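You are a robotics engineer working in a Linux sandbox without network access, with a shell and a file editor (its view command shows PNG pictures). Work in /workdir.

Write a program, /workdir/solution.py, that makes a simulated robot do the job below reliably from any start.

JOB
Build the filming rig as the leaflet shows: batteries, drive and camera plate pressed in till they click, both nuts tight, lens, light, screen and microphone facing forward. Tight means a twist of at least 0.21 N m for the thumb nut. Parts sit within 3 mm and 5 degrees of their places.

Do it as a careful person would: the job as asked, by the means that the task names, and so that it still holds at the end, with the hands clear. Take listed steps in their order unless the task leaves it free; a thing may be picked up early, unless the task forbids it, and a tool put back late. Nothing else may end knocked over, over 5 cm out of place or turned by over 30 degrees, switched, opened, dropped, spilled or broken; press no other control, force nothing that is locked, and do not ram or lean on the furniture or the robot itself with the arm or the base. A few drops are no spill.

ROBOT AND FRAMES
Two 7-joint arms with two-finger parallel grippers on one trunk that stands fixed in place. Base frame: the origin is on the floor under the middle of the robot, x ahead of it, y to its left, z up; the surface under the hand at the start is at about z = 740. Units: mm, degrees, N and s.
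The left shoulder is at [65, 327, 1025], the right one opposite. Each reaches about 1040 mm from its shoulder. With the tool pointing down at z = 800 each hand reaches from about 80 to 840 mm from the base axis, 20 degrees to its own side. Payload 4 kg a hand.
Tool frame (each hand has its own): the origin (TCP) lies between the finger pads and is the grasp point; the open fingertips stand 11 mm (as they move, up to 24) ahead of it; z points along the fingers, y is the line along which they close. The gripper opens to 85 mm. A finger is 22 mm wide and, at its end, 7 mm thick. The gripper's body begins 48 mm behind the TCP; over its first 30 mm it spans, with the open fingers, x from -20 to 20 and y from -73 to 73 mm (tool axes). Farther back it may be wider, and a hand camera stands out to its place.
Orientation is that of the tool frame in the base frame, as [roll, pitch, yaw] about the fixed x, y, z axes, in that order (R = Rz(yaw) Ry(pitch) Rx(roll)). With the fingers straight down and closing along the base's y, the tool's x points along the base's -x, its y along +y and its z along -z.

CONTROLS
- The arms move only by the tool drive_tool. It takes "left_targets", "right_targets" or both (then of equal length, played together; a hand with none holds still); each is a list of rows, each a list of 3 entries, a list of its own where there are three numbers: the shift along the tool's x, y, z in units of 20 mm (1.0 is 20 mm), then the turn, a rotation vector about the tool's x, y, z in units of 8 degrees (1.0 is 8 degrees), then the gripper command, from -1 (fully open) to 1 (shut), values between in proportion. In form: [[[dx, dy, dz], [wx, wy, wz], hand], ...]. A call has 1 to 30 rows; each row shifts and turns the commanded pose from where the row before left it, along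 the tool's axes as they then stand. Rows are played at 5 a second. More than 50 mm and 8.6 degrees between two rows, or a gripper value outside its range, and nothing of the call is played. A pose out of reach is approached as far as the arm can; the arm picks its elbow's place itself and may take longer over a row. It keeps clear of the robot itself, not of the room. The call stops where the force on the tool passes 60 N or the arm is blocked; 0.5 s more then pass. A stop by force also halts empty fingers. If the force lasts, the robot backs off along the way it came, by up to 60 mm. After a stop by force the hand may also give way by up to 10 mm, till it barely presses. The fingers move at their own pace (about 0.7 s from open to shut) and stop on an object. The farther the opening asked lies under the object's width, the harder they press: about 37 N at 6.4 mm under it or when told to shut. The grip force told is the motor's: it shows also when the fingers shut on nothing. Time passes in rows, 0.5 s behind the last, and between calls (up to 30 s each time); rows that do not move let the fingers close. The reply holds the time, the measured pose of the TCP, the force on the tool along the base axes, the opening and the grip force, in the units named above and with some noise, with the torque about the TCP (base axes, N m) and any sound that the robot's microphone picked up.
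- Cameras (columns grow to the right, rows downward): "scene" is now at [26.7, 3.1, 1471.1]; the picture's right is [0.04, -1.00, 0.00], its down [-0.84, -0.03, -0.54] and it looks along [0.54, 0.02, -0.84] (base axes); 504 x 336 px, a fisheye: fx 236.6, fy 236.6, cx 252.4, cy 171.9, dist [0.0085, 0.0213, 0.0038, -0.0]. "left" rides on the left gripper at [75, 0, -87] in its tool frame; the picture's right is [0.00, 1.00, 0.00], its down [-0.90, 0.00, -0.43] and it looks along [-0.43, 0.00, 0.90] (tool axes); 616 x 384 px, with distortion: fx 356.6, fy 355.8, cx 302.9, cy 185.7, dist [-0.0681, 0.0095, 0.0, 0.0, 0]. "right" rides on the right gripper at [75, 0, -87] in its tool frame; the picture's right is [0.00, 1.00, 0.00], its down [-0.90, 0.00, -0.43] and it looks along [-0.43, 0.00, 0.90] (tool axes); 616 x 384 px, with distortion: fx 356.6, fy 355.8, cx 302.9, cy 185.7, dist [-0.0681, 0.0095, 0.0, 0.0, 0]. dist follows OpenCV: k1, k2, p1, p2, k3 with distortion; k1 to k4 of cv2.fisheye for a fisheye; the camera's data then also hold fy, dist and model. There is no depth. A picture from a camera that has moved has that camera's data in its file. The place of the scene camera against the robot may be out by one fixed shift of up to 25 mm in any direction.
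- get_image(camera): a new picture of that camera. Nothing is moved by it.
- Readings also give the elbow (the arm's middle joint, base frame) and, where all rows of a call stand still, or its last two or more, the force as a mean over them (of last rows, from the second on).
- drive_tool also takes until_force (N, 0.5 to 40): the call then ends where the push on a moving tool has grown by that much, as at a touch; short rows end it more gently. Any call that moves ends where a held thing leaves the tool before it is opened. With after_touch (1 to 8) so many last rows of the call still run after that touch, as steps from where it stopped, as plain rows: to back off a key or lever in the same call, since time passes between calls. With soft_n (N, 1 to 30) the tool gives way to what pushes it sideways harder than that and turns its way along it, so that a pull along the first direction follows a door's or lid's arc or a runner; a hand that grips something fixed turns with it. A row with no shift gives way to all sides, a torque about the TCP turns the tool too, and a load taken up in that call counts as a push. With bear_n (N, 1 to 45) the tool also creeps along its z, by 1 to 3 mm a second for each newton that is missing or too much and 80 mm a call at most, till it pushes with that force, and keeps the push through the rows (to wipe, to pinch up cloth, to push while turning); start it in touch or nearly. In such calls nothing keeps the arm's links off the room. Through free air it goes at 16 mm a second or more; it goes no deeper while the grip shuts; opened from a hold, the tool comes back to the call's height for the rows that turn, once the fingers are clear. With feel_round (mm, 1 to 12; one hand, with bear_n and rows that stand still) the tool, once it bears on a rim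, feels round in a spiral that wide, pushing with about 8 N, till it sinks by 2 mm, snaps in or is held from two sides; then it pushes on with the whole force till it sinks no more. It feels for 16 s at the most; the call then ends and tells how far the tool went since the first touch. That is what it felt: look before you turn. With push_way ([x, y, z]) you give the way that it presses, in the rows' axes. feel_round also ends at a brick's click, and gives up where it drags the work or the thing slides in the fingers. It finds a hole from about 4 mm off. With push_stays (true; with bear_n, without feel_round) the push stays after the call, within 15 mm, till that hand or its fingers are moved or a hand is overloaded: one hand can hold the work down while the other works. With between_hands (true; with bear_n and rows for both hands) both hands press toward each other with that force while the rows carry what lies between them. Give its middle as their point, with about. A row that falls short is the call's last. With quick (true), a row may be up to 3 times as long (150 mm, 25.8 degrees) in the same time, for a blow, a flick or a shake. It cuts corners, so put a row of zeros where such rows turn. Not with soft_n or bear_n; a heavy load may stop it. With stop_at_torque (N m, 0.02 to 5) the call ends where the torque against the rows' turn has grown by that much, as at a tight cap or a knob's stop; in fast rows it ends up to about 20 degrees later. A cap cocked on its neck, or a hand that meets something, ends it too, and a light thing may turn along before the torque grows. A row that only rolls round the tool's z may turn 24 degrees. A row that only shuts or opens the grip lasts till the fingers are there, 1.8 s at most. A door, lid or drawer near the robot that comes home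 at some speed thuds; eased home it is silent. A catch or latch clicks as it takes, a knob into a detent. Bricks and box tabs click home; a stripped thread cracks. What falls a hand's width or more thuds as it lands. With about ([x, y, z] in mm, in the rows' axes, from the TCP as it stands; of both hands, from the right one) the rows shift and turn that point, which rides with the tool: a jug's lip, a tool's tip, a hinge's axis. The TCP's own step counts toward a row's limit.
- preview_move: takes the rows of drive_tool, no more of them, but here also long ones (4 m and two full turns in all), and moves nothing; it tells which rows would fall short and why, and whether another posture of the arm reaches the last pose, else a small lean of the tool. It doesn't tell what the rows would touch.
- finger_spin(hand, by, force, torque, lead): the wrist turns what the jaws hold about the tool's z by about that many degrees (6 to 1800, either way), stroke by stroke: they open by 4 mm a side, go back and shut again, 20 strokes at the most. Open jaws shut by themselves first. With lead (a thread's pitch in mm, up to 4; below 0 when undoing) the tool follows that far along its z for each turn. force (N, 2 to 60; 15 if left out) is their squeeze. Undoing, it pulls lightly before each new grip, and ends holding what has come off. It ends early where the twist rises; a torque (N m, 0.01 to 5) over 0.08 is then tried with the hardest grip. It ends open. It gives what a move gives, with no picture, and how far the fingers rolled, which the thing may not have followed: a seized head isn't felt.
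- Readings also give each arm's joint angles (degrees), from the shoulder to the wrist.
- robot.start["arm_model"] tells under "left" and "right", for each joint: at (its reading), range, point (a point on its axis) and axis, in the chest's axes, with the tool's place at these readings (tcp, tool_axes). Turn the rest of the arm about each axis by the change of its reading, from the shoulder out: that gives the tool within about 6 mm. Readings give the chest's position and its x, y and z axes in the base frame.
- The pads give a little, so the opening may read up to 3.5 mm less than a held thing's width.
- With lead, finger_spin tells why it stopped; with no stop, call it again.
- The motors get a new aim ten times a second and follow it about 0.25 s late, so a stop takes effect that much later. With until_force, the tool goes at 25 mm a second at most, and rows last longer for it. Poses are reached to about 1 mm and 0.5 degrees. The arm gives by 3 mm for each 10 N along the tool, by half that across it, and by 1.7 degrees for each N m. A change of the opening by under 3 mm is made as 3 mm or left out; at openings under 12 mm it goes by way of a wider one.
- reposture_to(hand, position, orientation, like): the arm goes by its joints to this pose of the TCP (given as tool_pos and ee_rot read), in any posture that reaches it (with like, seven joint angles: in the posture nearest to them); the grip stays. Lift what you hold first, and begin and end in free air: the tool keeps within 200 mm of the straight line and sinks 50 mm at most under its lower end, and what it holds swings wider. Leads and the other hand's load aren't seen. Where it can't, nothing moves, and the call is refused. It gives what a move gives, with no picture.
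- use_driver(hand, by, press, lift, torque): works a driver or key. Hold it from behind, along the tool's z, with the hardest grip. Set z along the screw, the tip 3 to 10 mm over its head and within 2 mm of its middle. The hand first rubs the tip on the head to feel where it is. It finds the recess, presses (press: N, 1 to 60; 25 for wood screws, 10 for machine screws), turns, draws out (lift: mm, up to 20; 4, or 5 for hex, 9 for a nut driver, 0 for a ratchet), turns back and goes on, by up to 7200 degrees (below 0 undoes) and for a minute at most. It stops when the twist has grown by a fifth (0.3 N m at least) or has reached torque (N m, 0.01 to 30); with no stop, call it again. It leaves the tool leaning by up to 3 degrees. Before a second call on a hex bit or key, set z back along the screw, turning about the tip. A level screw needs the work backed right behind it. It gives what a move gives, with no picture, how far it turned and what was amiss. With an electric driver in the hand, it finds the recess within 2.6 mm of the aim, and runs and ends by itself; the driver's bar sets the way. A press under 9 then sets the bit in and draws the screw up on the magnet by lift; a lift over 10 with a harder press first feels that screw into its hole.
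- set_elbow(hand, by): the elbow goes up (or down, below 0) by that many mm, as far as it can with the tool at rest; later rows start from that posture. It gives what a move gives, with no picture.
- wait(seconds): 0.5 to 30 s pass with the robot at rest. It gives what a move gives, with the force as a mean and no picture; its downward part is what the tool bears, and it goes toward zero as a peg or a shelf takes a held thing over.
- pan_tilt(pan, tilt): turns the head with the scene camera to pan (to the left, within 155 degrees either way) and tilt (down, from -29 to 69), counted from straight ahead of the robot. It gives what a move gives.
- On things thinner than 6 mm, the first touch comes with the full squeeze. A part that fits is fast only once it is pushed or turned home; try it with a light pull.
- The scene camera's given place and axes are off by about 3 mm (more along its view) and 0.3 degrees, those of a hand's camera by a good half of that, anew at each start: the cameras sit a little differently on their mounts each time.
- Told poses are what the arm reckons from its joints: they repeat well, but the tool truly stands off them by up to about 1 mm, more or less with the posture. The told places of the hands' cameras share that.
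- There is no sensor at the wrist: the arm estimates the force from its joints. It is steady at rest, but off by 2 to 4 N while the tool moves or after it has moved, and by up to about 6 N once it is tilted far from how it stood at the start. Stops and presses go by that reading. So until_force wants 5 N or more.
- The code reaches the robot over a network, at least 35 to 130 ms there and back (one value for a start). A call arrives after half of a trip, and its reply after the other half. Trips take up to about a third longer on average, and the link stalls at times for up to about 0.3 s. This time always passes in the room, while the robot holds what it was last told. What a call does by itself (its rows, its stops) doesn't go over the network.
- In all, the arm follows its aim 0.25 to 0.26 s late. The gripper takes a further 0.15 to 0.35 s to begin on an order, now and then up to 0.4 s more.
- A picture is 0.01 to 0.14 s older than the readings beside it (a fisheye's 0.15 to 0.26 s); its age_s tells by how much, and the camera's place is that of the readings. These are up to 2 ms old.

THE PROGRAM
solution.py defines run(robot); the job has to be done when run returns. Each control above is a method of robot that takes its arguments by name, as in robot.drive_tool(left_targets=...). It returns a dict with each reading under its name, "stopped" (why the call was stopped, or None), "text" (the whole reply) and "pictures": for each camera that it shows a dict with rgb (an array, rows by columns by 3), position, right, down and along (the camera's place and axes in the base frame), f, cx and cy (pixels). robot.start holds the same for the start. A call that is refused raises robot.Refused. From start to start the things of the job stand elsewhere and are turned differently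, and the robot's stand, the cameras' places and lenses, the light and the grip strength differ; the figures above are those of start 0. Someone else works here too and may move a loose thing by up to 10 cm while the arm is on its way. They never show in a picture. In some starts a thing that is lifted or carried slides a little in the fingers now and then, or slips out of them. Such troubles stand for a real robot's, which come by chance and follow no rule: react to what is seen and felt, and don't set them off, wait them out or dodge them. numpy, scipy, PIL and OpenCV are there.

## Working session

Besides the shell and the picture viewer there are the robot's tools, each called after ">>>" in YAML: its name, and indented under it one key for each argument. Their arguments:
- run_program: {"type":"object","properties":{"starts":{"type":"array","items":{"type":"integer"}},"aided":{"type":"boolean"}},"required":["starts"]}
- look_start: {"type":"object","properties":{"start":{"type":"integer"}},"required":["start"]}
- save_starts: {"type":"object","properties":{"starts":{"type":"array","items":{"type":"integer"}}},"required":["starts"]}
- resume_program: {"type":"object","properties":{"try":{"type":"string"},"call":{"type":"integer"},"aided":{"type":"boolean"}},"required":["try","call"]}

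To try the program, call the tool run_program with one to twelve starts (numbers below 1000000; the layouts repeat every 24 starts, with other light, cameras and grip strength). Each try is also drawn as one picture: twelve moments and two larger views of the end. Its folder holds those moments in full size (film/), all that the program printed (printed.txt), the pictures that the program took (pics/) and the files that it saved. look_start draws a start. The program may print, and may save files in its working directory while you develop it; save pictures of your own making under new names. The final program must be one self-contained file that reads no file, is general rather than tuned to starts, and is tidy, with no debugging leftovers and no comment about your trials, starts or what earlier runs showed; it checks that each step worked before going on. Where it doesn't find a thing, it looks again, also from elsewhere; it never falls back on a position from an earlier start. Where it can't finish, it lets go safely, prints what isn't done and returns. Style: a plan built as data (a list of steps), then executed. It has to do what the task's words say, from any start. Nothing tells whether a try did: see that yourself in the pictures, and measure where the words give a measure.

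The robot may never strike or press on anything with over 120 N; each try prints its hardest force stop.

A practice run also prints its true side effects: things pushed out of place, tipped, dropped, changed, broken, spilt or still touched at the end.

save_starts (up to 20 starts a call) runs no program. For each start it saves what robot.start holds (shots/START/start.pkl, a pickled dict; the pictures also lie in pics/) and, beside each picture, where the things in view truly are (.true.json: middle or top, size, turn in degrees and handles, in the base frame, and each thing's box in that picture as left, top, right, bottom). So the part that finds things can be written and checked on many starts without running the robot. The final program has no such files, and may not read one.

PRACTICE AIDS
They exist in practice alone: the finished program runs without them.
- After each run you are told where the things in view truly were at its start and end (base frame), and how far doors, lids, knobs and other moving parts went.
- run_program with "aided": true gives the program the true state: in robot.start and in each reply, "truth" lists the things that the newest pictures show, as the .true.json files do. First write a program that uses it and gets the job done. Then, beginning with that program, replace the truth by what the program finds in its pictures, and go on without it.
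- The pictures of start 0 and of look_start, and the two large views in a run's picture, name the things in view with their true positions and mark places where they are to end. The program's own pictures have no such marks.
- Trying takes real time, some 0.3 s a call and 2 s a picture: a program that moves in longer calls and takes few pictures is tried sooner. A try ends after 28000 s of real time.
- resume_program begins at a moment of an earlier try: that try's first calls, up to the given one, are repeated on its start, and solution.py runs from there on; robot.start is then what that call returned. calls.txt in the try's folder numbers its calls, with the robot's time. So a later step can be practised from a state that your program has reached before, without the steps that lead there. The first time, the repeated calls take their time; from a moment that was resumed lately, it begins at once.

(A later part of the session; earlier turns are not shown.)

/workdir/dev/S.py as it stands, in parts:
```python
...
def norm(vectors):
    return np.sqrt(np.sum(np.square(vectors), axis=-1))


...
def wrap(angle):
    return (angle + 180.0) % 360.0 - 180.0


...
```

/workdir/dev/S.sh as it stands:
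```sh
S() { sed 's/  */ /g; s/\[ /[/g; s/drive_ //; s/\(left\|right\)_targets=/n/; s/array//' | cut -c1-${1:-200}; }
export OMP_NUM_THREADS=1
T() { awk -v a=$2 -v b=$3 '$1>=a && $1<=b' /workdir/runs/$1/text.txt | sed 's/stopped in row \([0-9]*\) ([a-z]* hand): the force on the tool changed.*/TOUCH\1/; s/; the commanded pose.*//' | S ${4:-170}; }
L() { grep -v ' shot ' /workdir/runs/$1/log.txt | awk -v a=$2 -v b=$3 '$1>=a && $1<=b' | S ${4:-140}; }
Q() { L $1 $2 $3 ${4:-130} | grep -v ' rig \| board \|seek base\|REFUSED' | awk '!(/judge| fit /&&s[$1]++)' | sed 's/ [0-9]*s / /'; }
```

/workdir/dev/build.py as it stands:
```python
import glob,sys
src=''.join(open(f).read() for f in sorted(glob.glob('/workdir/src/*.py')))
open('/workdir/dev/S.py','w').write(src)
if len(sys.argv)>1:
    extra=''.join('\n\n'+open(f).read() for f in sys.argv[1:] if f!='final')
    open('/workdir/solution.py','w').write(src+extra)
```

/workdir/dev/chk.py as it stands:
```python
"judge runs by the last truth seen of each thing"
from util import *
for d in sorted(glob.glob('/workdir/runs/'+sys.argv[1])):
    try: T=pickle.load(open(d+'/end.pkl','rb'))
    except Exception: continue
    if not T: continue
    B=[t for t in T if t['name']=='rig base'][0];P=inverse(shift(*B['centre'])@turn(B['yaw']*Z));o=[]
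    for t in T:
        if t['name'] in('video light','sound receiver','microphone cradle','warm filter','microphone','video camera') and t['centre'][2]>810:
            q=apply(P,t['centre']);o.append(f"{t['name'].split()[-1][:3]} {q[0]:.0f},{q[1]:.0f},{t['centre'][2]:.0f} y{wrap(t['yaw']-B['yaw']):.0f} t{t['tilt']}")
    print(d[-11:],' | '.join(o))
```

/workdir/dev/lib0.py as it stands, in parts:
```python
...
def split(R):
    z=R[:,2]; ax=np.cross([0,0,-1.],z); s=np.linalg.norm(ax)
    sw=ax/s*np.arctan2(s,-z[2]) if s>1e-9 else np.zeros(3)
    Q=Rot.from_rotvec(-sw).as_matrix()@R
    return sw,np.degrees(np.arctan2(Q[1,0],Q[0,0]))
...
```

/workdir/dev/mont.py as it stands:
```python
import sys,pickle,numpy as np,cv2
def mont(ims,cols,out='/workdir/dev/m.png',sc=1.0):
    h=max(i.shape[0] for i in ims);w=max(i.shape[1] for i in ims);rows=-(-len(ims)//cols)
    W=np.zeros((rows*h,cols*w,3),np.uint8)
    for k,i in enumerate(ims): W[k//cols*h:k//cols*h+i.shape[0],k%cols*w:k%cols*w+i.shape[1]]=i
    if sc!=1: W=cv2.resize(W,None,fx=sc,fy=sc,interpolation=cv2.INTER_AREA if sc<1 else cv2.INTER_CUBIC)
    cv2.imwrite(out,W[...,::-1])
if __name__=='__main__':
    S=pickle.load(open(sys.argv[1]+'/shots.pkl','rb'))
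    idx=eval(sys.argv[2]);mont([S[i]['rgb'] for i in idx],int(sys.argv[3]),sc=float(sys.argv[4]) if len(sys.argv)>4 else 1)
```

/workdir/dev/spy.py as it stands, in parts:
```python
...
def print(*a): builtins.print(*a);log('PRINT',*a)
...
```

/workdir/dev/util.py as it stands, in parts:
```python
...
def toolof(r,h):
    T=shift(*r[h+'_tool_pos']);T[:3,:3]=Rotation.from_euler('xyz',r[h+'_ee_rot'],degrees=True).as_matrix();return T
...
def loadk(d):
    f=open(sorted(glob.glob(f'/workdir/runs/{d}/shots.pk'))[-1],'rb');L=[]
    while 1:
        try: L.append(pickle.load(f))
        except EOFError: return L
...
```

>>> run_program:
  starts: [108,109,110,111,112,113,114,115,116,117,118,119]
  aided: true

```text
start 108: the program ran to its end; ended at 1518 s after 671 calls; force stops 0; side effects: none; picture: runs/021_start108/film.png
truly, at the start (base frame, mm): rig base middle [551.0, -64.0, 814.0], turned -92.0 degrees; wooden grip middle [719.0, 243.0, 798.0], turned -36.0 degrees; wooden grip middle [675.0, -395.0, 798.0], turned 85.0 degrees; video camera middle [462.0, 350.0, 784.0], turned -143.0 degrees; top bar middle [557.0, -537.0, 755.0], turned -179.0 degrees; video light middle [716.0, -304.0, 784.0], turned -124.0 degrees; warm filter middle [635.0, 306.0, 779.0], turned 1.0 degrees; sound receiver middle [588.0, 152.0, 776.0], turned -66.0 degrees; microphone cradle middle [412.0, -206.0, 770.0], turned -20.0 degrees; microphone middle [513.0, -383.0, 761.0], turned -171.0 degrees; rig battery middle [719.0, 29.0, 761.0], turned -38.0 degrees; thumb nut middle [423.0, -124.0, 755.0], turned 10.0 degrees; rig battery middle [726.0, 115.0, 761.0], turned 27.0 degrees; thumb nut middle [449.0, -369.0, 755.0], turned 92.0 degrees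; video drive middle [690.0, -173.0, 778.0], turned 1.0 degrees; camera plate middle [414.0, 138.0, 758.0], turned 113.0 degrees
truly, at the end (base frame, mm): rig base middle [551.0, -63.0, 814.0], turned -93.0 degrees; wooden grip middle [536.0, 47.0, 814.0], turned -24.0 degrees; wooden grip middle [526.0, -172.0, 814.0], turned 82.0 degrees; video camera middle [512.0, -61.0, 814.0], turned -92.0 degrees; top bar middle [531.0, -62.0, 874.0], turned -93.0 degrees; video light middle [533.0, -2.0, 908.0], turned -93.0 degrees; warm filter middle [526.0, -2.0, 929.0], turned -93.0 degrees; sound receiver middle [531.0, -62.0, 900.0], turned -93.0 degrees; microphone cradle middle [528.0, -121.0, 894.0], turned 87.0 degrees; microphone middle [527.0, -121.0, 912.0], turned -93.0 degrees; thumb nut middle [536.0, 47.0, 879.0], turned 36.0 degrees; rig battery middle [598.0, -50.0, 777.0], turned -92.0 degrees; thumb nut middle [526.0, -172.0, 879.0], turned 177.0 degrees
The rig is built.

start 109: the program ran to its end; ended at 1556 s after 720 calls; force stops 0; side effects: none; picture: runs/021_start109/film.png
truly, at the start (base frame, mm): rig base middle [487.0, 18.0, 814.0], turned -90.0 degrees; wooden grip middle [621.0, 211.0, 798.0], turned 143.0 degrees; wooden grip middle [494.0, -500.0, 790.0], turned -149.0 degrees; video camera middle [392.0, 339.0, 784.0], turned -9.0 degrees; top bar middle [525.0, -368.0, 766.0], turned 0.0 degrees; video light middle [632.0, -208.0, 784.0], turned 28.0 degrees; warm filter middle [590.0, 407.0, 779.0], turned 0.0 degrees; sound receiver middle [683.0, 175.0, 776.0], turned 105.0 degrees; microphone cradle middle [358.0, 61.0, 770.0], turned -131.0 degrees; microphone middle [364.0, -228.0,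 761.0], turned 22.0 degrees; rig battery middle [650.0, 308.0, 761.0], turned 77.0 degrees; thumb nut middle [497.0, 314.0, 755.0], turned 25.0 degrees; rig battery middle [600.0, 25.0, 761.0], turned -96.0 degrees; thumb nut middle [614.0, -141.0, 755.0], turned 172.0 degrees; video drive middle [637.0, -73.0, 778.0], turned 0.0 degrees; camera plate middle [368.0, 238.0, 758.0], turned -118.0 degrees
truly, at the end (base frame, mm): rig base middle [488.0, 17.0, 814.0], turned -90.0 degrees; wooden grip middle [468.0, 127.0, 814.0], turned -170.0 degrees; wooden grip middle [466.0, -92.0, 814.0], turned -164.0 degrees; video camera middle [449.0, 16.0, 814.0], turned -90.0 degrees; top bar middle [467.0, 18.0, 874.0], turned 90.0 degrees; video light middle [467.0, 77.0, 908.0], turned -90.0 degrees; warm filter middle [460.0, 77.0, 929.0], turned 90.0 degrees; sound receiver middle [468.0, 17.0, 900.0], turned -90.0 degrees; microphone cradle middle [467.0, -43.0, 894.0], turned 90.0 degrees; microphone middle [467.0, -43.0, 912.0], turned -90.0 degrees; rig battery middle [534.0, 112.0, 777.0], turned -90.0 degrees; thumb nut middle [468.0, 127.0, 879.0], turned 98.0 degrees; rig battery middle [534.0, 32.0, 777.0], turned -90.0 degrees; thumb nut middle [467.0, -93.0, 879.0], turned -163.0 degrees; video drive middle [537.0, -68.0, 794.0], turned -90.0 degrees
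press in the right battery: the fingers did not close on the battery
The rig is built.

start 110: the program ran to its end; ended at 2288 s after 1177 calls; force stops 0; side effects: none; picture: runs/021_start110/film.png
truly, at the start (base frame, mm): rig base middle [585.0, -90.0, 814.0], turned -90.0 degrees; wooden grip middle [756.0, 154.0, 798.0], turned -24.0 degrees; wooden grip middle [744.0, -263.0, 798.0], turned -33.0 degrees; video camera middle [558.0, 299.0, 784.0], turned 92.0 degrees; top bar middle [625.0, -475.0, 766.0], turned 0.0 degrees; video light middle [778.0, -416.0, 784.0], turned 28.0 degrees; warm filter middle [685.0, 300.0, 779.0], turned 0.0 degrees; sound receiver middle [633.0, 108.0, 776.0], turned -25.0 degrees; microphone cradle middle [472.0, -233.0, 770.0], turned 156.0 degrees; microphone middle [572.0, -343.0, 761.0], turned -89.0 degrees; rig battery middle [697.0, 235.0, 761.0], turned -96.0 degrees; thumb nut middle [528.0, 115.0, 755.0], turned 38.0 degrees; rig battery middle [770.0, -77.0, 761.0], turned 46.0 degrees; thumb nut middle [445.0, -351.0, 752.0], turned 179.0 degrees; video drive middle [735.0, -180.0, 778.0], turned 0.0 degrees; camera plate middle [460.0, 206.0, 758.0], turned 37.0 degrees
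truly, at the end (base frame, mm): rig base middle [585.0, -90.0, 814.0], turned -90.0 degrees; wooden grip middle [565.0, 20.0, 814.0], turned -55.0 degrees; wooden grip middle [565.0, -200.0, 814.0], turned 117.0 degrees; video camera middle [548.0, -89.0, 814.0], turned -90.0 degrees; top bar middle [565.0, -89.0, 874.0], turned 90.0 degrees; video light middle [565.0, -29.0, 908.0], turned -90.0 degrees; warm filter middle [557.0, -29.0, 929.0], turned 90.0 degrees; sound receiver middle [566.0, -89.0, 900.0], turned -90.0 degrees; microphone cradle middle [565.0, -149.0, 894.0], turned 90.0 degrees; microphone middle [565.0, -149.0, 912.0], turned -90.0 degrees; rig battery middle [631.0, 5.0, 777.0], turned 90.0 degrees; thumb nut middle [565.0, 20.0, 879.0], turned 99.0 degrees; rig battery middle [631.0, -75.0, 777.0], turned 90.0 degrees; thumb nut middle [565.0, -200.0, 879.0], turned 30.0 degrees; video drive middle [635.0, -175.0, 794.0], turned -90.0 degrees
press in the right battery: stopped in row 7 (right hand): the held thing left the tool; the commanded pose is now the measured one
lay the top bar on: stopped in row 6 (right hand): the held thing left the tool; the commanded pose is now the measured one
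tighten the right thumb nut: stopped in row 7 (right hand): the held thing left the tool; the commanded pose is now the measured one
tighten the right thumb nut: the thumb nut did not come up in the fingers
slide the filter into the light: stopped in row 8 (left hand): the held thing left the tool; the commanded pose is now the measured one
slide the filter into the light: stopped in row 8 (left hand): the held thing left the tool; the commanded pose is now the measured one
slide the filter into the light: the fingers did not close on the filter
slide the filter into the light: the fingers did not close on the filter
The rig is built.

start 111: the program ran to its end; ended at 1470 s after 700 calls; force stops 0; side effects: none; picture: runs/021_start111/film.png
truly, at the start (base frame, mm): rig base middle [554.0, -73.0, 814.0], turned 92.0 degrees; wooden grip middle [752.0, 159.0, 798.0], turned 95.0 degrees; wooden grip middle [792.0, -317.0, 798.0], turned -164.0 degrees; video camera middle [528.0, 216.0, 784.0], turned 11.0 degrees; top bar middle [635.0, -483.0, 766.0], turned 1.0 degrees; video light middle [716.0, -359.0, 784.0], turned -64.0 degrees; warm filter middle [688.0, 292.0, 779.0], turned 1.0 degrees; sound receiver middle [790.0, 107.0, 776.0], turned 24.0 degrees; microphone cradle middle [472.0, -410.0, 770.0], turned 45.0 degrees; microphone middle [605.0, -398.0, 766.0], turned -89.0 degrees; rig battery middle [767.0, 250.0, 761.0], turned 48.0 degrees; thumb nut middle [487.0, 306.0, 755.0], turned 121.0 degrees; rig battery middle [672.0, -2.0, 761.0], turned 60.0 degrees; thumb nut middle [465.0, -339.0, 755.0], turned 59.0 degrees; video drive middle [743.0, -187.0, 778.0], turned 1.0 degrees; camera plate middle [461.0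, 113.0, 758.0], turned 112.0 degrees
truly, at the end (base frame, mm): rig base middle [554.0, -73.0, 814.0], turned 91.0 degrees; wooden grip middle [571.0, 37.0, 814.0], turned 51.0 degrees; wooden grip middle [577.0, -183.0, 814.0], turned -43.0 degrees; video camera middle [592.0, -72.0, 814.0], turned 91.0 degrees; top bar middle [575.0, -73.0, 874.0], turned 91.0 degrees; video light middle [577.0, -133.0, 908.0], turned 92.0 degrees; warm filter middle [584.0, -133.0, 929.0], turned -88.0 degrees; sound receiver middle [575.0, -74.0, 900.0], turned 91.0 degrees; microphone cradle middle [573.0, -13.0, 894.0], turned 91.0 degrees; microphone middle [572.0, -13.0, 912.0], turned 91.0 degrees; rig battery middle [509.0, -89.0, 777.0], turned -88.0 degrees; thumb nut middle [571.0, 37.0, 879.0], turned 166.0 degrees; rig battery middle [510.0, -169.0, 777.0], turned -89.0 degrees; thumb nut middle [577.0, -183.0, 879.0], turned 119.0 degrees; video drive middle [502.0, 11.0, 794.0], turned 91.0 degrees
The rig is built.

start 112: the program ran to its end; ended at 1619 s after 752 calls; force stops 0; side effects: none; picture: runs/021_start112/film.png
truly, at the start (base frame, mm): rig base middle [535.0, -90.0, 814.0], turned -90.0 degrees; wooden grip middle [649.0, 180.0, 798.0], turned 140.0 degrees; wooden grip middle [742.0, -437.0, 798.0], turned -118.0 degrees; video camera middle [485.0, 259.0, 784.0], turned 36.0 degrees; top bar middle [602.0, -535.0, 758.0], turned -57.0 degrees; video light middle [635.0, -280.0, 784.0], turned 75.0 degrees; warm filter middle [635.0, 300.0, 779.0], turned 0.0 degrees; sound receiver middle [595.0, 157.0, 776.0], turned -179.0 degrees; microphone cradle middle [448.0, -465.0, 770.0], turned 120.0 degrees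; microphone middle [546.0, -390.0, 766.0], turned -90.0 degrees; rig battery middle [723.0, -130.0, 761.0], turned -20.0 degrees; thumb nut middle [406.0, -28.0, 755.0], turned -104.0 degrees; rig battery middle [708.0, 61.0, 761.0], turned 62.0 degrees; thumb nut middle [398.0, -376.0, 752.0], turned 30.0 degrees; video drive middle [685.0, -180.0, 778.0], turned 0.0 degrees; camera plate middle [530.0, 101.0, 758.0], turned -179.0 degrees
truly, at the end (base frame, mm): rig base middle [535.0, -90.0, 814.0], turned -90.0 degrees; wooden grip middle [515.0, 21.0, 814.0], turned 154.0 degrees; wooden grip middle [516.0, -199.0, 814.0], turned -43.0 degrees; video camera middle [497.0, -89.0, 814.0], turned -90.0 degrees; top bar middle [515.0, -89.0, 874.0], turned -90.0 degrees; video light middle [515.0, -29.0, 908.0], turned -91.0 degrees; warm filter middle [508.0, -28.0, 929.0], turned -91.0 degrees; sound receiver middle [515.0, -89.0, 900.0], turned -90.0 degrees; microphone middle [515.0, -149.0, 912.0], turned -91.0 degrees; rig battery middle [581.0, -75.0, 777.0], turned 90.0 degrees; thumb nut middle [515.0, 20.0, 879.0], turned -74.0 degrees; thumb nut middle [515.0, -200.0, 879.0], turned 56.0 degrees; video drive middle [585.0, -175.0, 794.0], turned -90.0 degrees
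set the camera on its plate: the fingers did not close on the camera
The rig is built.

start 113: the program ran to its end; ended at 1548 s after 722 calls; force stops 0; side effects: none; picture: runs/021_start113/film.png
truly, at the start (base frame, mm): rig base middle [435.0, -40.0, 814.0], turned -90.0 degrees; wooden grip middle [584.0, 303.0, 798.0], turned -35.0 degrees; wooden grip middle [554.0, -335.0, 798.0], turned 62.0 degrees; video camera middle [430.0, 349.0, 784.0], turned 79.0 degrees; top bar middle [475.0, -425.0, 766.0], turned 0.0 degrees; video light middle [617.0, -284.0, 784.0], turned -88.0 degrees; warm filter middle [535.0, 350.0, 779.0], turned 0.0 degrees; sound receiver middle [591.0, 50.0, 776.0], turned -130.0 degrees; microphone cradle middle [313.0, -59.0, 770.0], turned 76.0 degrees; microphone middle [381.0, -339.0, 761.0], turned -125.0 degrees; rig battery middle [593.0, 155.0, 761.0], turned -27.0 degrees; thumb nut middle [306.0, 155.0, 755.0], turned -114.0 degrees; rig battery middle [599.0, -50.0, 761.0], turned -145.0 degrees; thumb nut middle [330.0, -139.0, 755.0], turned 73.0 degrees; video drive middle [585.0, -130.0, 778.0], turned 0.0 degrees; camera plate middle [461.0, 223.0, 758.0], turned 146.0 degrees
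truly, at the end (base frame, mm): rig base middle [435.0, -39.0, 814.0], turned -90.0 degrees; wooden grip middle [415.0, -150.0, 814.0], turned -163.0 degrees; wooden grip middle [415.0, 70.0, 814.0], turned 62.0 degrees; video camera middle [398.0, -40.0, 814.0], turned -90.0 degrees; top bar middle [415.0, -39.0, 874.0], turned 90.0 degrees; video light middle [414.0, 21.0, 908.0], turned -90.0 degrees; warm filter middle [407.0, 21.0, 929.0], turned -90.0 degrees; sound receiver middle [415.0, -39.0, 900.0], turned -90.0 degrees; microphone cradle middle [415.0, -99.0, 894.0], turned 90.0 degrees; microphone middle [414.0, -99.0, 912.0], turned -90.0 degrees; rig battery middle [481.0, 55.0, 777.0], turned 90.0 degrees; thumb nut middle [415.0, 71.0, 879.0], turned -71.0 degrees; rig battery middle [481.0, -25.0, 777.0], turned -90.0 degrees; thumb nut middle [415.0, -149.0, 879.0], turned -109.0 degrees; video drive middle [485.0, -125.0, 794.0], turned 90.0 degrees
slide the left grip on: stopped (left hand): the held thing left the tool; the commanded pose is now the measured one
The rig is built.

start 114: the program ran to its end; ended at 1559 s after 693 calls; force stops 0; side effects: none; picture: runs/021_start114/film.png
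truly, at the start (base frame, mm): rig base middle [481.0, 67.0, 814.0], turned -89.0 degrees; wooden grip middle [675.0, 387.0, 798.0], turned -98.0 degrees; wooden grip middle [602.0, -215.0, 798.0], turned 2.0 degrees; video camera middle [410.0, 458.0, 784.0], turned 91.0 degrees; top bar middle [466.0, -358.0, 763.0], turned 2.0 degrees; video light middle [627.0, -112.0, 784.0], turned 90.0 degrees; warm filter middle [571.0, 460.0, 779.0], turned 1.0 degrees; sound receiver middle [595.0, 366.0, 776.0], turned -96.0 degrees; microphone cradle middle [403.0, -164.0, 770.0], turned 3.0 degrees; microphone middle [499.0, -232.0, 766.0], turned -89.0 degrees; rig battery middle [674.0, 303.0, 761.0], turned -112.0 degrees; thumb nut middle [419.0, 237.0, 755.0], turned 27.0 degrees; rig battery middle [685.0, -71.0, 761.0], turned -93.0 degrees; thumb nut middle [344.0, 196.0, 754.0], turned 63.0 degrees; video drive middle [633.0, -19.0, 778.0], turned 1.0 degrees; camera plate middle [457.0, 319.0, 758.0], turned -112.0 degrees
truly, at the end (base frame, mm): rig base middle [481.0, 67.0, 814.0], turned -89.0 degrees; wooden grip middle [458.0, 176.0, 814.0], turned 114.0 degrees; wooden grip middle [464.0, -43.0, 814.0], turned -73.0 degrees; video camera middle [443.0, 66.0, 814.0], turned -88.0 degrees; top bar middle [462.0, 67.0, 874.0], turned -89.0 degrees; video light middle [459.0, 128.0, 908.0], turned -89.0 degrees; warm filter middle [452.0, 127.0, 929.0], turned -89.0 degrees; sound receiver middle [462.0, 67.0, 900.0], turned -89.0 degrees; microphone cradle middle [463.0, 8.0, 894.0], turned 91.0 degrees; microphone middle [464.0, 7.0, 912.0], turned -89.0 degrees; rig battery middle [525.0, 163.0, 777.0], turned -89.0 degrees; thumb nut middle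 [458.0, 177.0, 879.0], turned 12.0 degrees; rig battery middle [527.0, 83.0, 777.0], turned 92.0 degrees; thumb nut middle [464.0, -43.0, 879.0], turned 103.0 degrees; video drive middle [533.0, -17.0, 794.0], turned 91.0 degrees
The rig is built.

start 115: the program ran to its end; ended at 1818 s after 873 calls; force stops 0; side effects: none; picture: runs/021_start115/film.png
truly, at the start (base frame, mm): rig base middle [586.0, -80.0, 814.0], turned -90.0 degrees; wooden grip middle [773.0, 225.0, 798.0], turned 84.0 degrees; wooden grip middle [729.0, -335.0, 798.0], turned -44.0 degrees; video camera middle [574.0, 273.0, 784.0], turned -111.0 degrees; top bar middle [629.0, -512.0, 761.0], turned -139.0 degrees; video light middle [725.0, -252.0, 784.0], turned 133.0 degrees; warm filter middle [684.0, 311.0, 779.0], turned 0.0 degrees; sound receiver middle [687.0, 176.0, 776.0], turned 178.0 degrees; microphone cradle middle [462.0, -230.0, 770.0], turned 176.0 degrees; microphone middle [597.0, -380.0, 766.0], turned -90.0 degrees; rig battery middle [711.0, -29.0, 761.0], turned 14.0 degrees; thumb nut middle [484.0, 166.0, 755.0], turned -59.0 degrees; rig battery middle [706.0, -97.0, 761.0], turned 162.0 degrees; thumb nut middle [445.0, 18.0, 752.0], turned -163.0 degrees; video drive middle [736.0, -169.0, 778.0], turned 0.0 degrees; camera plate middle [568.0, 110.0, 758.0], turned 118.0 degrees
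truly, at the end (base frame, mm): rig base middle [586.0, -80.0, 814.0], turned -90.0 degrees; wooden grip middle [566.0, 30.0, 814.0], turned -42.0 degrees; wooden grip middle [566.0, -190.0, 814.0], turned -44.0 degrees; video camera middle [548.0, -80.0, 814.0], turned -90.0 degrees; top bar middle [566.0, -79.0, 874.0], turned -90.0 degrees; video light middle [565.0, -19.0, 908.0], turned -90.0 degrees; warm filter middle [558.0, -20.0, 929.0], turned -90.0 degrees; sound receiver middle [566.0, -79.0, 900.0], turned -90.0 degrees; microphone middle [566.0, -139.0, 912.0], turned -90.0 degrees; thumb nut middle [565.0, 30.0, 879.0], turned 1.0 degrees; rig battery middle [632.0, -65.0, 777.0], turned -90.0 degrees; thumb nut middle [566.0, -190.0, 879.0], turned -46.0 degrees; video drive middle [636.0, -165.0, 794.0], turned -90.0 degrees
set the camera on its plate: stopped in row 6 (left hand): the held thing left the tool; the commanded pose is now the measured one
set the camera on its plate: stopped in row 4 (left hand): the held thing left the tool; the commanded pose is now the measured one
set the camera on its plate: stopped in row 6 (left hand): the held thing left the tool; the commanded pose is now the measured one
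The rig is built.

start 116: the program ran to its end; ended at 1384 s after 641 calls; force stops 0; side effects: none; picture: runs/021_start116/film.png
truly, at the start (base frame, mm): rig base middle [380.0, -28.0, 814.0], turned -91.0 degrees; wooden grip middle [585.0, 0.0, 798.0], turned -139.0 degrees; wooden grip middle [552.0, -373.0, 798.0], turned 96.0 degrees; video camera middle [358.0, 323.0, 784.0], turned -97.0 degrees; top bar middle [448.0, -475.0, 759.0], turned -12.0 degrees; video light middle [573.0, -264.0, 784.0], turned -120.0 degrees; warm filter middle [484.0, 360.0, 779.0], turned -1.0 degrees; sound receiver middle [537.0, 226.0, 776.0], turned -113.0 degrees; microphone cradle middle [389.0, -211.0, 770.0], turned -81.0 degrees; microphone middle [288.0, -340.0, 761.0], turned -78.0 degrees; rig battery middle [461.0, 272.0, 761.0], turned 53.0 degrees; thumb nut middle [267.0, 276.0, 755.0], turned -140.0 degrees; rig battery middle [531.0, 76.0, 761.0], turned 165.0 degrees; thumb nut middle [258.0, -16.0, 755.0], turned 48.0 degrees; video drive middle [529.0, -120.0, 778.0], turned -1.0 degrees; camera plate middle [384.0, 220.0, 758.0], turned 33.0 degrees
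truly, at the end (base frame, mm): rig base middle [381.0, -29.0, 814.0], turned -91.0 degrees; wooden grip middle [362.0, 82.0, 814.0], turned -95.0 degrees; wooden grip middle [358.0, -138.0, 814.0], turned -134.0 degrees; video camera middle [343.0, -28.0, 814.0], turned -91.0 degrees; top bar middle [360.0, -28.0, 874.0], turned 89.0 degrees; video light middle [360.0, 32.0, 908.0], turned -91.0 degrees; warm filter middle [353.0, 32.0, 929.0], turned -91.0 degrees; sound receiver middle [360.0, -28.0, 900.0], turned -91.0 degrees; microphone cradle middle [359.0, -88.0, 894.0], turned -91.0 degrees; microphone middle [360.0, -88.0, 912.0], turned -91.0 degrees; rig battery middle [428.0, 66.0, 777.0], turned -91.0 degrees; thumb nut middle [362.0, 82.0, 879.0], turned -54.0 degrees; rig battery middle [427.0, -14.0, 777.0], turned 89.0 degrees; thumb nut middle [359.0, -138.0, 879.0], turned 10.0 degrees; video drive middle [429.0, -114.0, 794.0], turned 89.0 degrees
The rig is built.

start 117: the program ran to its end; ended at 1664 s after 797 calls; force stops 0; side effects: none; picture: runs/021_start117/film.png
truly, at the start (base frame, mm): rig base middle [413.0, -124.0, 814.0], turned 59.0 degrees; wooden grip middle [619.0, -14.0, 798.0], turned -43.0 degrees; wooden grip middle [639.0, -316.0, 798.0], turned -61.0 degrees; video camera middle [332.0, 293.0, 784.0], turned -107.0 degrees; top bar middle [419.0, -515.0, 766.0], turned -167.0 degrees; video light middle [589.0, -379.0, 784.0], turned -87.0 degrees; warm filter middle [531.0, 275.0, 779.0], turned 1.0 degrees; sound receiver middle [516.0, 134.0, 776.0], turned -44.0 degrees; microphone cradle middle [459.0, -333.0, 770.0], turned -40.0 degrees; microphone middle [452.0, -417.0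, 766.0], turned -89.0 degrees; rig battery middle [608.0, 95.0, 761.0], turned -25.0 degrees; thumb nut middle [358.0, 119.0, 755.0], turned 104.0 degrees; rig battery middle [591.0, -103.0, 761.0], turned 74.0 degrees; thumb nut middle [343.0, -393.0, 755.0], turned 38.0 degrees; video drive middle [588.0, -205.0, 778.0], turned 1.0 degrees; camera plate middle [438.0, 104.0, 758.0], turned 9.0 degrees
truly, at the end (base frame, mm): rig base middle [413.0, -124.0, 814.0], turned 58.0 degrees; wooden grip middle [488.0, -40.0, 814.0], turned 135.0 degrees; wooden grip middle [373.0, -228.0, 814.0], turned 177.0 degrees; video camera middle [445.0, -144.0, 814.0], turned 58.0 degrees; top bar middle [430.0, -135.0, 874.0], turned -122.0 degrees; video light middle [400.0, -186.0, 908.0], turned 59.0 degrees; warm filter middle [406.0, -190.0, 929.0], turned -121.0 degrees; sound receiver middle [430.0, -134.0, 900.0], turned 59.0 degrees; microphone cradle middle [462.0, -83.0, 894.0], turned 58.0 degrees; microphone middle [462.0, -83.0, 912.0], turned 59.0 degrees; rig battery middle [366.0, -113.0, 777.0], turned -121.0 degrees; thumb nut middle [487.0, -41.0, 879.0], turned 144.0 degrees; rig battery middle [324.0, -181.0, 777.0], turned -122.0 degrees; thumb nut middle [372.0, -228.0, 879.0], turned -175.0 degrees; video drive middle [415.0, -25.0, 794.0], turned 59.0 degrees
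press in the right battery: stopped (right hand): the held thing left the tool; the commanded pose is now the measured one
lay the top bar on: stopped in row 1 (right hand): the held thing left the tool; the commanded pose is now the measured one
The rig is built.

start 118: the program ran to its end; ended at 1715 s after 755 calls; force stops 0; side effects: none; picture: runs/021_start118/film.png
truly, at the start (base frame, mm): rig base middle [485.0, 10.0, 814.0], turned -90.0 degrees; wooden grip middle [666.0, 355.0, 798.0], turned 127.0 degrees; wooden grip middle [579.0, -290.0, 798.0], turned -20.0 degrees; video camera middle [424.0, 434.0, 784.0], turned 138.0 degrees; top bar middle [525.0, -375.0, 766.0], turned 0.0 degrees; video light middle [667.0, -240.0, 784.0], turned 173.0 degrees; warm filter middle [585.0, 400.0, 779.0], turned 0.0 degrees; sound receiver middle [588.0, 290.0, 776.0], turned -179.0 degrees; microphone cradle middle [550.0, -452.0, 757.0], turned 174.0 degrees; microphone middle [483.0, -226.0, 761.0], turned 138.0 degrees; rig battery middle [635.0, 167.0, 761.0], turned -27.0 degrees; thumb nut middle [345.0, -21.0, 752.0], turned 5.0 degrees; rig battery middle [605.0, 48.0, 761.0], turned 44.0 degrees; thumb nut middle [389.0, -167.0, 755.0], turned 30.0 degrees; video drive middle [635.0, -80.0, 778.0], turned 0.0 degrees; camera plate middle [460.0, 307.0, 758.0], turned 58.0 degrees
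truly, at the end (base frame, mm): rig base middle [485.0, 10.0, 814.0], turned -90.0 degrees; wooden grip middle [465.0, 120.0, 814.0], turned -24.0 degrees; wooden grip middle [465.0, -101.0, 814.0], turned -50.0 degrees; video camera middle [447.0, 10.0, 814.0], turned -90.0 degrees; top bar middle [465.0, 9.0, 874.0], turned 90.0 degrees; video light middle [464.0, 69.0, 908.0], turned -90.0 degrees; warm filter middle [457.0, 69.0, 929.0], turned -90.0 degrees; sound receiver middle [464.0, 10.0, 900.0], turned -90.0 degrees; microphone cradle middle [464.0, -51.0, 894.0], turned 90.0 degrees; microphone middle [464.0, -51.0, 912.0], turned -91.0 degrees; rig battery middle [531.0, 105.0, 777.0], turned 90.0 degrees; thumb nut middle [465.0, 120.0, 879.0], turned 64.0 degrees; rig battery middle [531.0, 25.0, 777.0], turned -90.0 degrees; thumb nut middle [465.0, -100.0, 879.0], turned 74.0 degrees; video drive middle [535.0, -75.0, 794.0], turned 90.0 degrees
press in the camera plate: the fingers did not close on the camera plate
The rig is built.

start 119: the program ran to its end; ended at 1761 s after 794 calls; force stops 0; side effects: none; picture: runs/021_start119/film.png
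truly, at the start (base frame, mm): rig base middle [591.0, 44.0, 814.0], turned -91.0 degrees; wooden grip middle [796.0, 95.0, 798.0], turned 98.0 degrees; wooden grip middle [761.0, -151.0, 798.0], turned 133.0 degrees; video camera middle [505.0, 424.0, 784.0], turned 46.0 degrees; top bar middle [634.0, -389.0, 761.0], turned 150.0 degrees; video light middle [772.0, -246.0, 784.0], turned 107.0 degrees; warm filter middle [695.0, 432.0, 779.0], turned -1.0 degrees; sound receiver middle [740.0, 391.0, 776.0], turned -31.0 degrees; microphone cradle middle [633.0, -132.0, 770.0], turned -99.0 degrees; microphone middle [599.0, -257.0, 766.0], turned -91.0 degrees; rig battery middle [772.0, 38.0, 761.0], turned -179.0 degrees; thumb nut middle [454.0, 300.0, 752.0], turned 111.0 degrees; rig battery middle [651.0, 379.0, 761.0], turned -81.0 degrees; thumb nut middle [475.0, 136.0, 755.0], turned 95.0 degrees; video drive middle [740.0, -48.0, 778.0], turned -1.0 degrees; camera plate middle [467.0, 198.0, 758.0], turned 10.0 degrees
truly, at the end (base frame, mm): rig base middle [592.0, 43.0, 814.0], turned -91.0 degrees; wooden grip middle [571.0, -67.0, 814.0], turned 7.0 degrees; wooden grip middle [573.0, 154.0, 814.0], turned 148.0 degrees; video camera middle [554.0, 43.0, 814.0], turned -90.0 degrees; top bar middle [572.0, 43.0, 874.0], turned -91.0 degrees; video light middle [572.0, 103.0, 908.0], turned -92.0 degrees; warm filter middle [565.0, 104.0, 929.0], turned 88.0 degrees; sound receiver middle [572.0, 44.0, 900.0], turned -91.0 degrees; microphone cradle middle [571.0, -16.0, 894.0], turned -91.0 degrees; microphone middle [571.0, -16.0, 912.0], turned -91.0 degrees; thumb nut middle [571.0, -67.0, 879.0], turned -130.0 degrees; rig battery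 middle [639.0, 138.0, 777.0], turned -90.0 degrees; thumb nut middle [573.0, 153.0, 879.0], turned -38.0 degrees; video drive middle [641.0, -42.0, 794.0], turned -91.0 degrees
press in the camera plate: the camera plate did not come up in the fingers
set the camera on its plate: stopped in row 5 (left hand): the held thing left the tool; the commanded pose is now the measured one
The rig is built.
```

```bash
cd /workdir/dev; source S.sh; python3 chk.py '021_*' | cut -c1-200; for s in 108 109 110 111 112 113 114 115 116 117 118 119; do echo -n "$s snaps: $(grep -c 'heard.*snap' ../runs/021_start$s/text.txt) thud: $(grep -c 'heard.*thud' ../runs/021_start$s/text.txt) crack: $(grep -c 'crack' ../runs/021_start$s/text.txt) tight: $(grep -c 'rose to the torque' ../runs/021_start$s/text.txt) | "; done; ls ../runs/021_start110; grep 'finger' ../runs/021_start108/text.txt | S 260 | cut -c1-260
```

```text
21_start108 cam 0,-39,814 y1 t0 | lig -60,-21,908 y0 t0 | fil -60,-28,929 y0 t0 | rec 0,-20,900 y0 t0 | cra 59,-20,894 y-180 t0 | mic 59,-21,912 y0 t0
21_start109 cam 1,-39,814 y0 t0 | lig -60,-21,908 y0 t0 | fil -60,-28,929 y-180 t0 | rec 0,-20,900 y0 t0 | cra 60,-21,894 y-180 t0 | mic 60,-21,912 y0 t0
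21_start110 cam -1,-37,814 y0 t0 | lig -61,-20,908 y0 t0 | fil -61,-28,929 y-180 t180 | rec -1,-19,900 y0 t0 | cra 59,-20,894 y-180 t0 | mic 59,-20,912 y0 t0
21_start111 cam 0,-38,814 y0 t0 | lig -60,-22,908 y1 t0 | fil -61,-29,929 y-179 t0 | rec -1,-21,900 y0 t0 | cra 60,-20,894 y0 t0 | mic 60,-19,912 y0 t0
21_start112 cam -1,-38,814 y0 t0 | lig -61,-20,908 y-1 t0 | fil -62,-27,929 y-1 t0 | rec -1,-20,900 y0 t0 | cra 59,-20,894 y-1 t0 | mic 59,-20,912 y-1 t0
21_start113 cam 1,-37,814 y0 t0 | lig -60,-21,908 y0 t0 | fil -60,-28,929 y0 t0 | rec 0,-20,900 y0 t0 | cra 60,-20,894 y-180 t0 | mic 60,-21,912 y0 t0
21_start114 cam 0,-38,814 y1 t0 | lig -61,-21,908 y0 t0 | fil -60,-28,929 y0 t0 | rec -0,-19,900 y0 t0 | cra 59,-19,894 y-180 t0 | mic 60,-18,912 y0 t0
21_start115 cam -0,-38,814 y0 t0 | lig -61,-21,908 y0 t0 | fil -60,-28,929 y0 t0 | rec -1,-20,900 y0 t0 | cra 59,-19,894 y-180 t0 | mic 59,-20,912 y0 t1
21_start116 cam -0,-38,814 y0 t0 | lig -61,-22,908 y0 t0 | fil -61,-29,929 y0 t0 | rec -1,-21,900 y0 t0 | cra 59,-21,894 y0 t0 | mic 59,-20,912 y0 t0
21_start117 cam -0,-38,814 y0 t0 | lig -59,-22,908 y1 t0 | fil -60,-29,929 y-179 t0 | rec 1,-20,900 y1 t0 | cra 61,-20,894 y0 t0 | mic 61,-20,912 y1 t0
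21_start118 cam -0,-38,814 y0 t0 | lig -59,-21,908 y0 t0 | fil -59,-28,929 y0 t0 | rec -0,-21,900 y0 t0 | cra 61,-21,894 y-180 t0 | mic 61,-21,912 y-1 t0
21_start119 cam 1,-38,814 y1 t0 | lig -60,-21,908 y-1 t0 | fil -61,-28,929 y179 t0 | rec -1,-20,900 y0 t0 | cra 59,-20,894 y0 t0 | mic 59,-20,912 y0 t0
108 snaps: 4 thud: 0 crack: 0 tight: 5 | 109 snaps: 4 thud: 0 crack: 0 tight: 4 | 110 snaps: 4 thud: 5 crack: 0 tight: 4 | 111 snaps: 4 thud: 0 crack: 0 tight: 4 | 112 snaps: 4 thud: 0 crack: 0 tight: 4 | 113 snaps: 4 thud: 1 crack: 0 tight: 4 | 114 snaps: 5 thud: 0 crack: 0 tight: 4 | 115 snaps: 4 thud: 1 crack: 0 tight: 4 | 116 snaps: 4 thud: 0 crack: 0 tight: 4 | 117 snaps: 4 thud: 1 crack: 0 tight: 4 | 118 snaps: 5 thud: 0 crack: 0 tight: 4 | 119 snaps: 4 thud: 0 crack: 0 tight: 4 | calls.txt
end.pkl
film
film.png
log.txt
pics
printed.txt
shots.pk
solution.py
text.txt
378 675.9 screw_down>spin r finger by=360 force=20 torque=0.38 lead=1.25 [535.2 46.4 902.7] [178.9 0.1 -115.6] F [2.1 -1.1 -1. ] w 42.1 Tz 0.12 [52 49 33 61 -26 76 -137] fingers rolled: 360.0 72
384 738.3 screw_down>spin r finger by=900 force=20 torque=0.38 lead=1.25 [535.9 47.2 902.6] [-179.2 0.5 -145.9] F [2.1 -0.8 -0.9] w 42.1 Tz 0.03 [54 49 35 62 -26 74 -168] fingers rolled: 750.0 122
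388 819.0 screw_down>spin r finger by=900 force=20 torque=0.38 lead=1.25 [535.3 46.5 900.2] [-179.6 0.4 -8.7] F [1.9 -0.9 -0.2] w 42.1 Tz 0.16 [39 47 2 61 -2 71 -45] the twist at the wrist rose to the torque asked for fingers rolled: 800.0 164
394 888.4 screw_down>spin r finger by=720 force=20 torque=0.38 lead=1.25 [535.6 46.9 899.4] [-179.8 -0.2 -43.6] F [0.3 -0.7 -0.5] w 42.5 Tz 0.02 [43 47 10 62 -8 71 -77] fingers rolled: 444.0 132
400 905.5 screw_down>spin r finger by=720 force=20 torque=0.38 lead=1.25 [536.2 45.9 898.3] [180. -0.1 -73.6] F [1.2 0.2 -0.6] w 42.5 Tz 0.08 [46 47 17 62 -13 72 -103] the twist at the wrist rose to the torque asked for fingers rolled: 22.0 26
405 920.0 screw_down>spin r finger by=720 force=20 torque=0.38 lead=1.25 [535.9 46.1 899.4] [179.9 -0.1 -73.2] F [1.8 -1.1 0.1] w 42.5 Tz 0.09 [46 47 17 61 -13 72 -103] the twist at the wrist rose to the torque asked for fingers rolled: 0.0 23
444 1005.0 screw_down>spin r finger by=360 force=20 torque=0.38 lead=1.25 [525.4 -172.7 902.7] [-179.3 0.1 -132.7] F [0.5 0.1 -1.4] w 42.1 Tz 0.11 [46 37 45 91 -28 62 -126] fingers rolled: 360.0 51
450 1069.7 screw_down>spin r finger by=900 force=20 torque=0.38 lead=1.25 [526.7 -172.8 902.9] [179.4 0.4 177.2] F [2.5 -0.8 -1. ] w 42.1 Tz 0.04 [47 38 48 91 -31 64 -173] fingers rolled: 770.0 95
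456 1132.3 screw_down>spin r finger by=900 force=20 torque=0.38 lead=1.25 [526.3 -172.5 900.8] [-179.3 0. 176.9] F [0.8 -0.6 0.1] w 42.1 Tz 0.06 [48 39 49 90 -31 64 -174] fingers rolled: 720.0 97
461 1181.7 screw_down>spin r finger by=720 force=20 torque=0.38 lead=1.25 [526.1 -172.7 899.3] [179.8 -0.4 -20.2] F [1. 0. -0.8] w 42.5 Tz -0.08 [26 32 12 90 -7 57 -32] the twist at the wrist rose to the torque asked for fingers rolled: 182.0 81
467 1222.8 screw_down>spin r finger by=720 force=20 torque=0.38 lead=1.25 [525.6 -172.7 899.4] [179.9 -0.1 -22.7] F [1. -0.5 -0.8] w 42.5 Tz 0.1 [26 32 13 90 -8 57 -34] the twist at the wrist rose to the torque asked for fingers rolled: 171.0 66
```

View /workdir/runs/021_start110/film.png

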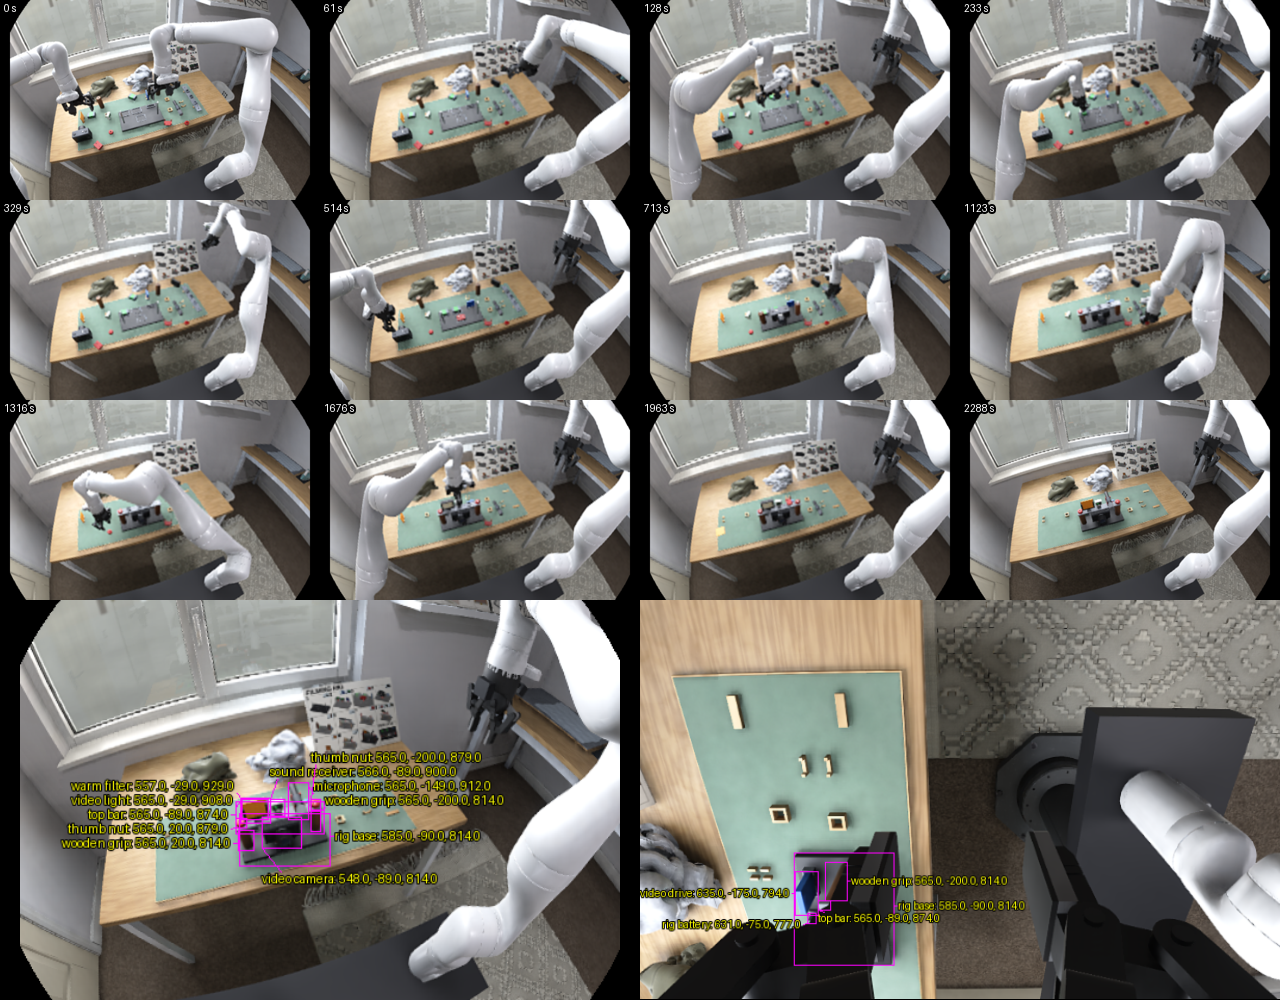

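```bash
cd /workdir/dev; source S.sh; cat > nuts.py <<'EOF'
from util import *
for d in sorted(glob.glob('/workdir/runs/'+sys.argv[1])):
    run=d.split('/')[-1];A=[s for s in loadk(run) if s['where'].startswith('screw_down>look')]
    C={int(l.split()[0]):(float(re.search(r'rolled: ([-\d.]+)',l)[1]),'T' if 'rose to the torque' in l else 't' if 'twist' in l else '') for l in open(d+'/text.txt') if 'fingers rolled' in l}
    for tag,S in itertools.groupby(A,lambda s:s['tag']):
        o=[];y0=None
        for s in S:
            tool=toolof(s['read'],s['cam']);T=[t for t in s['truth'] if t['name']=='thumb nut']
            y=min(T,key=lambda t:norm(tool[:3,3]-t['centre']))['yaw'];r,t=C[max(n for n in C if n<s['n'])]
            if y0 is not None: o.append(f"{r:.0f}{t}({r+wrap(y0-y-r+150)-150:.0f})")
            y0=y
        print(run[9:],*o[1:])
EOF
python3 nuts.py '021_*'; cat torque_test.py
```

```text
108 800T(821) 444(362) 22T(0) 0T(0)
108 720(720) 182T(75) 171T(1)
109 720(720) 192T(71) 170T(0)
109 759T(783) 1T(0)
110 785T(810) 1T(0)
110 720(720) 71T(74) 1T(0)
111 720(721) 98T(77) 0T(0)
111 720(720) 71T(86) 1T(0)
112 810T(814) 57T(0)
112 720(720) 417(428) 2T(0) 0T(0)
113 720(720) 71T(74) 0T(0)
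113 720(721) 94T(98) 1T(1)
114 720(721) 180T(68) 66T(0)
114 720(720) 240T(77) 1T(0)
115 720(719) 94T(87) 1T(0)
115 720(719) 71T(78) 90T(1)
116 720(721) 31T(38) 1T(2)
116 720(720) 21T(35) 1T(5)
117 682T(356) 1T(4)
117 720(720) 71T(89) 1T(0)
118 720(717) 192T(73) 228T(0)
118 720(720) 47T(55) 180T(1)
119 785T(801) 1T(0)
119 720(720) 71T(80) 1T(0)
_spin=Arm.spin
def w(s,d,t,l):
    r=_spin(s,d,t,l);s.nt=getattr(s,'nt',0)+r[1] if r[1] else 0
    if s.nt==2 and 'tt' not in SPY.__dict__:
        SPY.tt=1;s.set_opening(0);base=s.aim=s.pose
        for a in (1,2,3,4,6,8,0):
            s.line(base@turn(a*Z));s.play([s.row()]*3);log('TWIST',a,turn_of(inverse(base)@s.pose)[2].round(1),s.reading('torque')[2])
        for q in (0.45,0.6,0.8,1.1,1.6):
            log('TORQUE',q,_spin(s,180,q,l),s.reply['stopped'],re.findall('heard.*',s.reply['text']))
    return r
Arm.spin=w
```

```bash
cd /workdir/dev; python3 build.py final; cd ..; python3 -c "import solution"; grep -nE 'truth|open\(|pickle|SPY|start [0-9]' solution.py | head; wc -l solution.py; cp solution.py /tmp/final_v1.py; head -c 1500 runs/021_start110/calls.txt
```

```text
2012 solution.py
1 1.3 s drive_tool
2 12.4 s reposture_to
3 23.3 s reposture_to
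4 24.1 s drive_tool
5 24.2 s get_image
6 25.1 s drive_tool
7 25.2 s get_image
8 28.8 s reposture_to
9 29.7 s drive_tool
10 29.8 s get_image
11 31.8 s reposture_to
12 32.6 s drive_tool
13 32.8 s get_image
14 35.4 s reposture_to
15 36.3 s drive_tool
16 36.5 s get_image
17 38.1 s reposture_to
18 39.0 s drive_tool
19 39.1 s get_image
20 40.5 s reposture_to
21 41.3 s drive_tool
22 41.5 s get_image
23 43.8 s reposture_to
24 44.6 s drive_tool
25 44.8 s get_image
26 47.8 s reposture_to
27 54.5 s reposture_to
28 55.4 s drive_tool
29 55.5 s get_image
30 57.5 s reposture_to
31 58.3 s drive_tool
32 58.5 s get_image
33 61.0 s reposture_to
34 61.8 s drive_tool
35 62.0 s get_image
36 64.6 s reposture_to
37 65.4 s drive_tool
38 65.6 s get_image
39 67.4 s reposture_to
40 68.4 s drive_tool
41 68.5 s get_image
42 70.5 s reposture_to
43 71.3 s drive_tool
44 71.5 s get_image
45 90.6 s reposture_to
46 91.5 s drive_tool
47 91.6 s get_image
48 98.5 s reposture_to
49 99.3 s drive_tool
50 99.5 s get_image
51 106.4 s reposture_to
52 107.2 s drive_tool
53 107.3 s get_image
54 108.9 s drive_tool
55 118.7 s reposture_to
56 128.5 s reposture_to
57 129.3 s drive_tool
58 129.5 s get_image
59 136.3 s reposture_to
60 137.2 s drive_tool
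61 137.3 s get_image
62 144.1 s reposture_to
63 145.0 s drive_tool
64 145.1 s get_image
65 176.3 s drive_tool
66 177.8 s drive_tool
67 180.3 s reposture_to
68 181.2 s drive_tool
69 181.4 s get_image
70 182.9 s drive_
```

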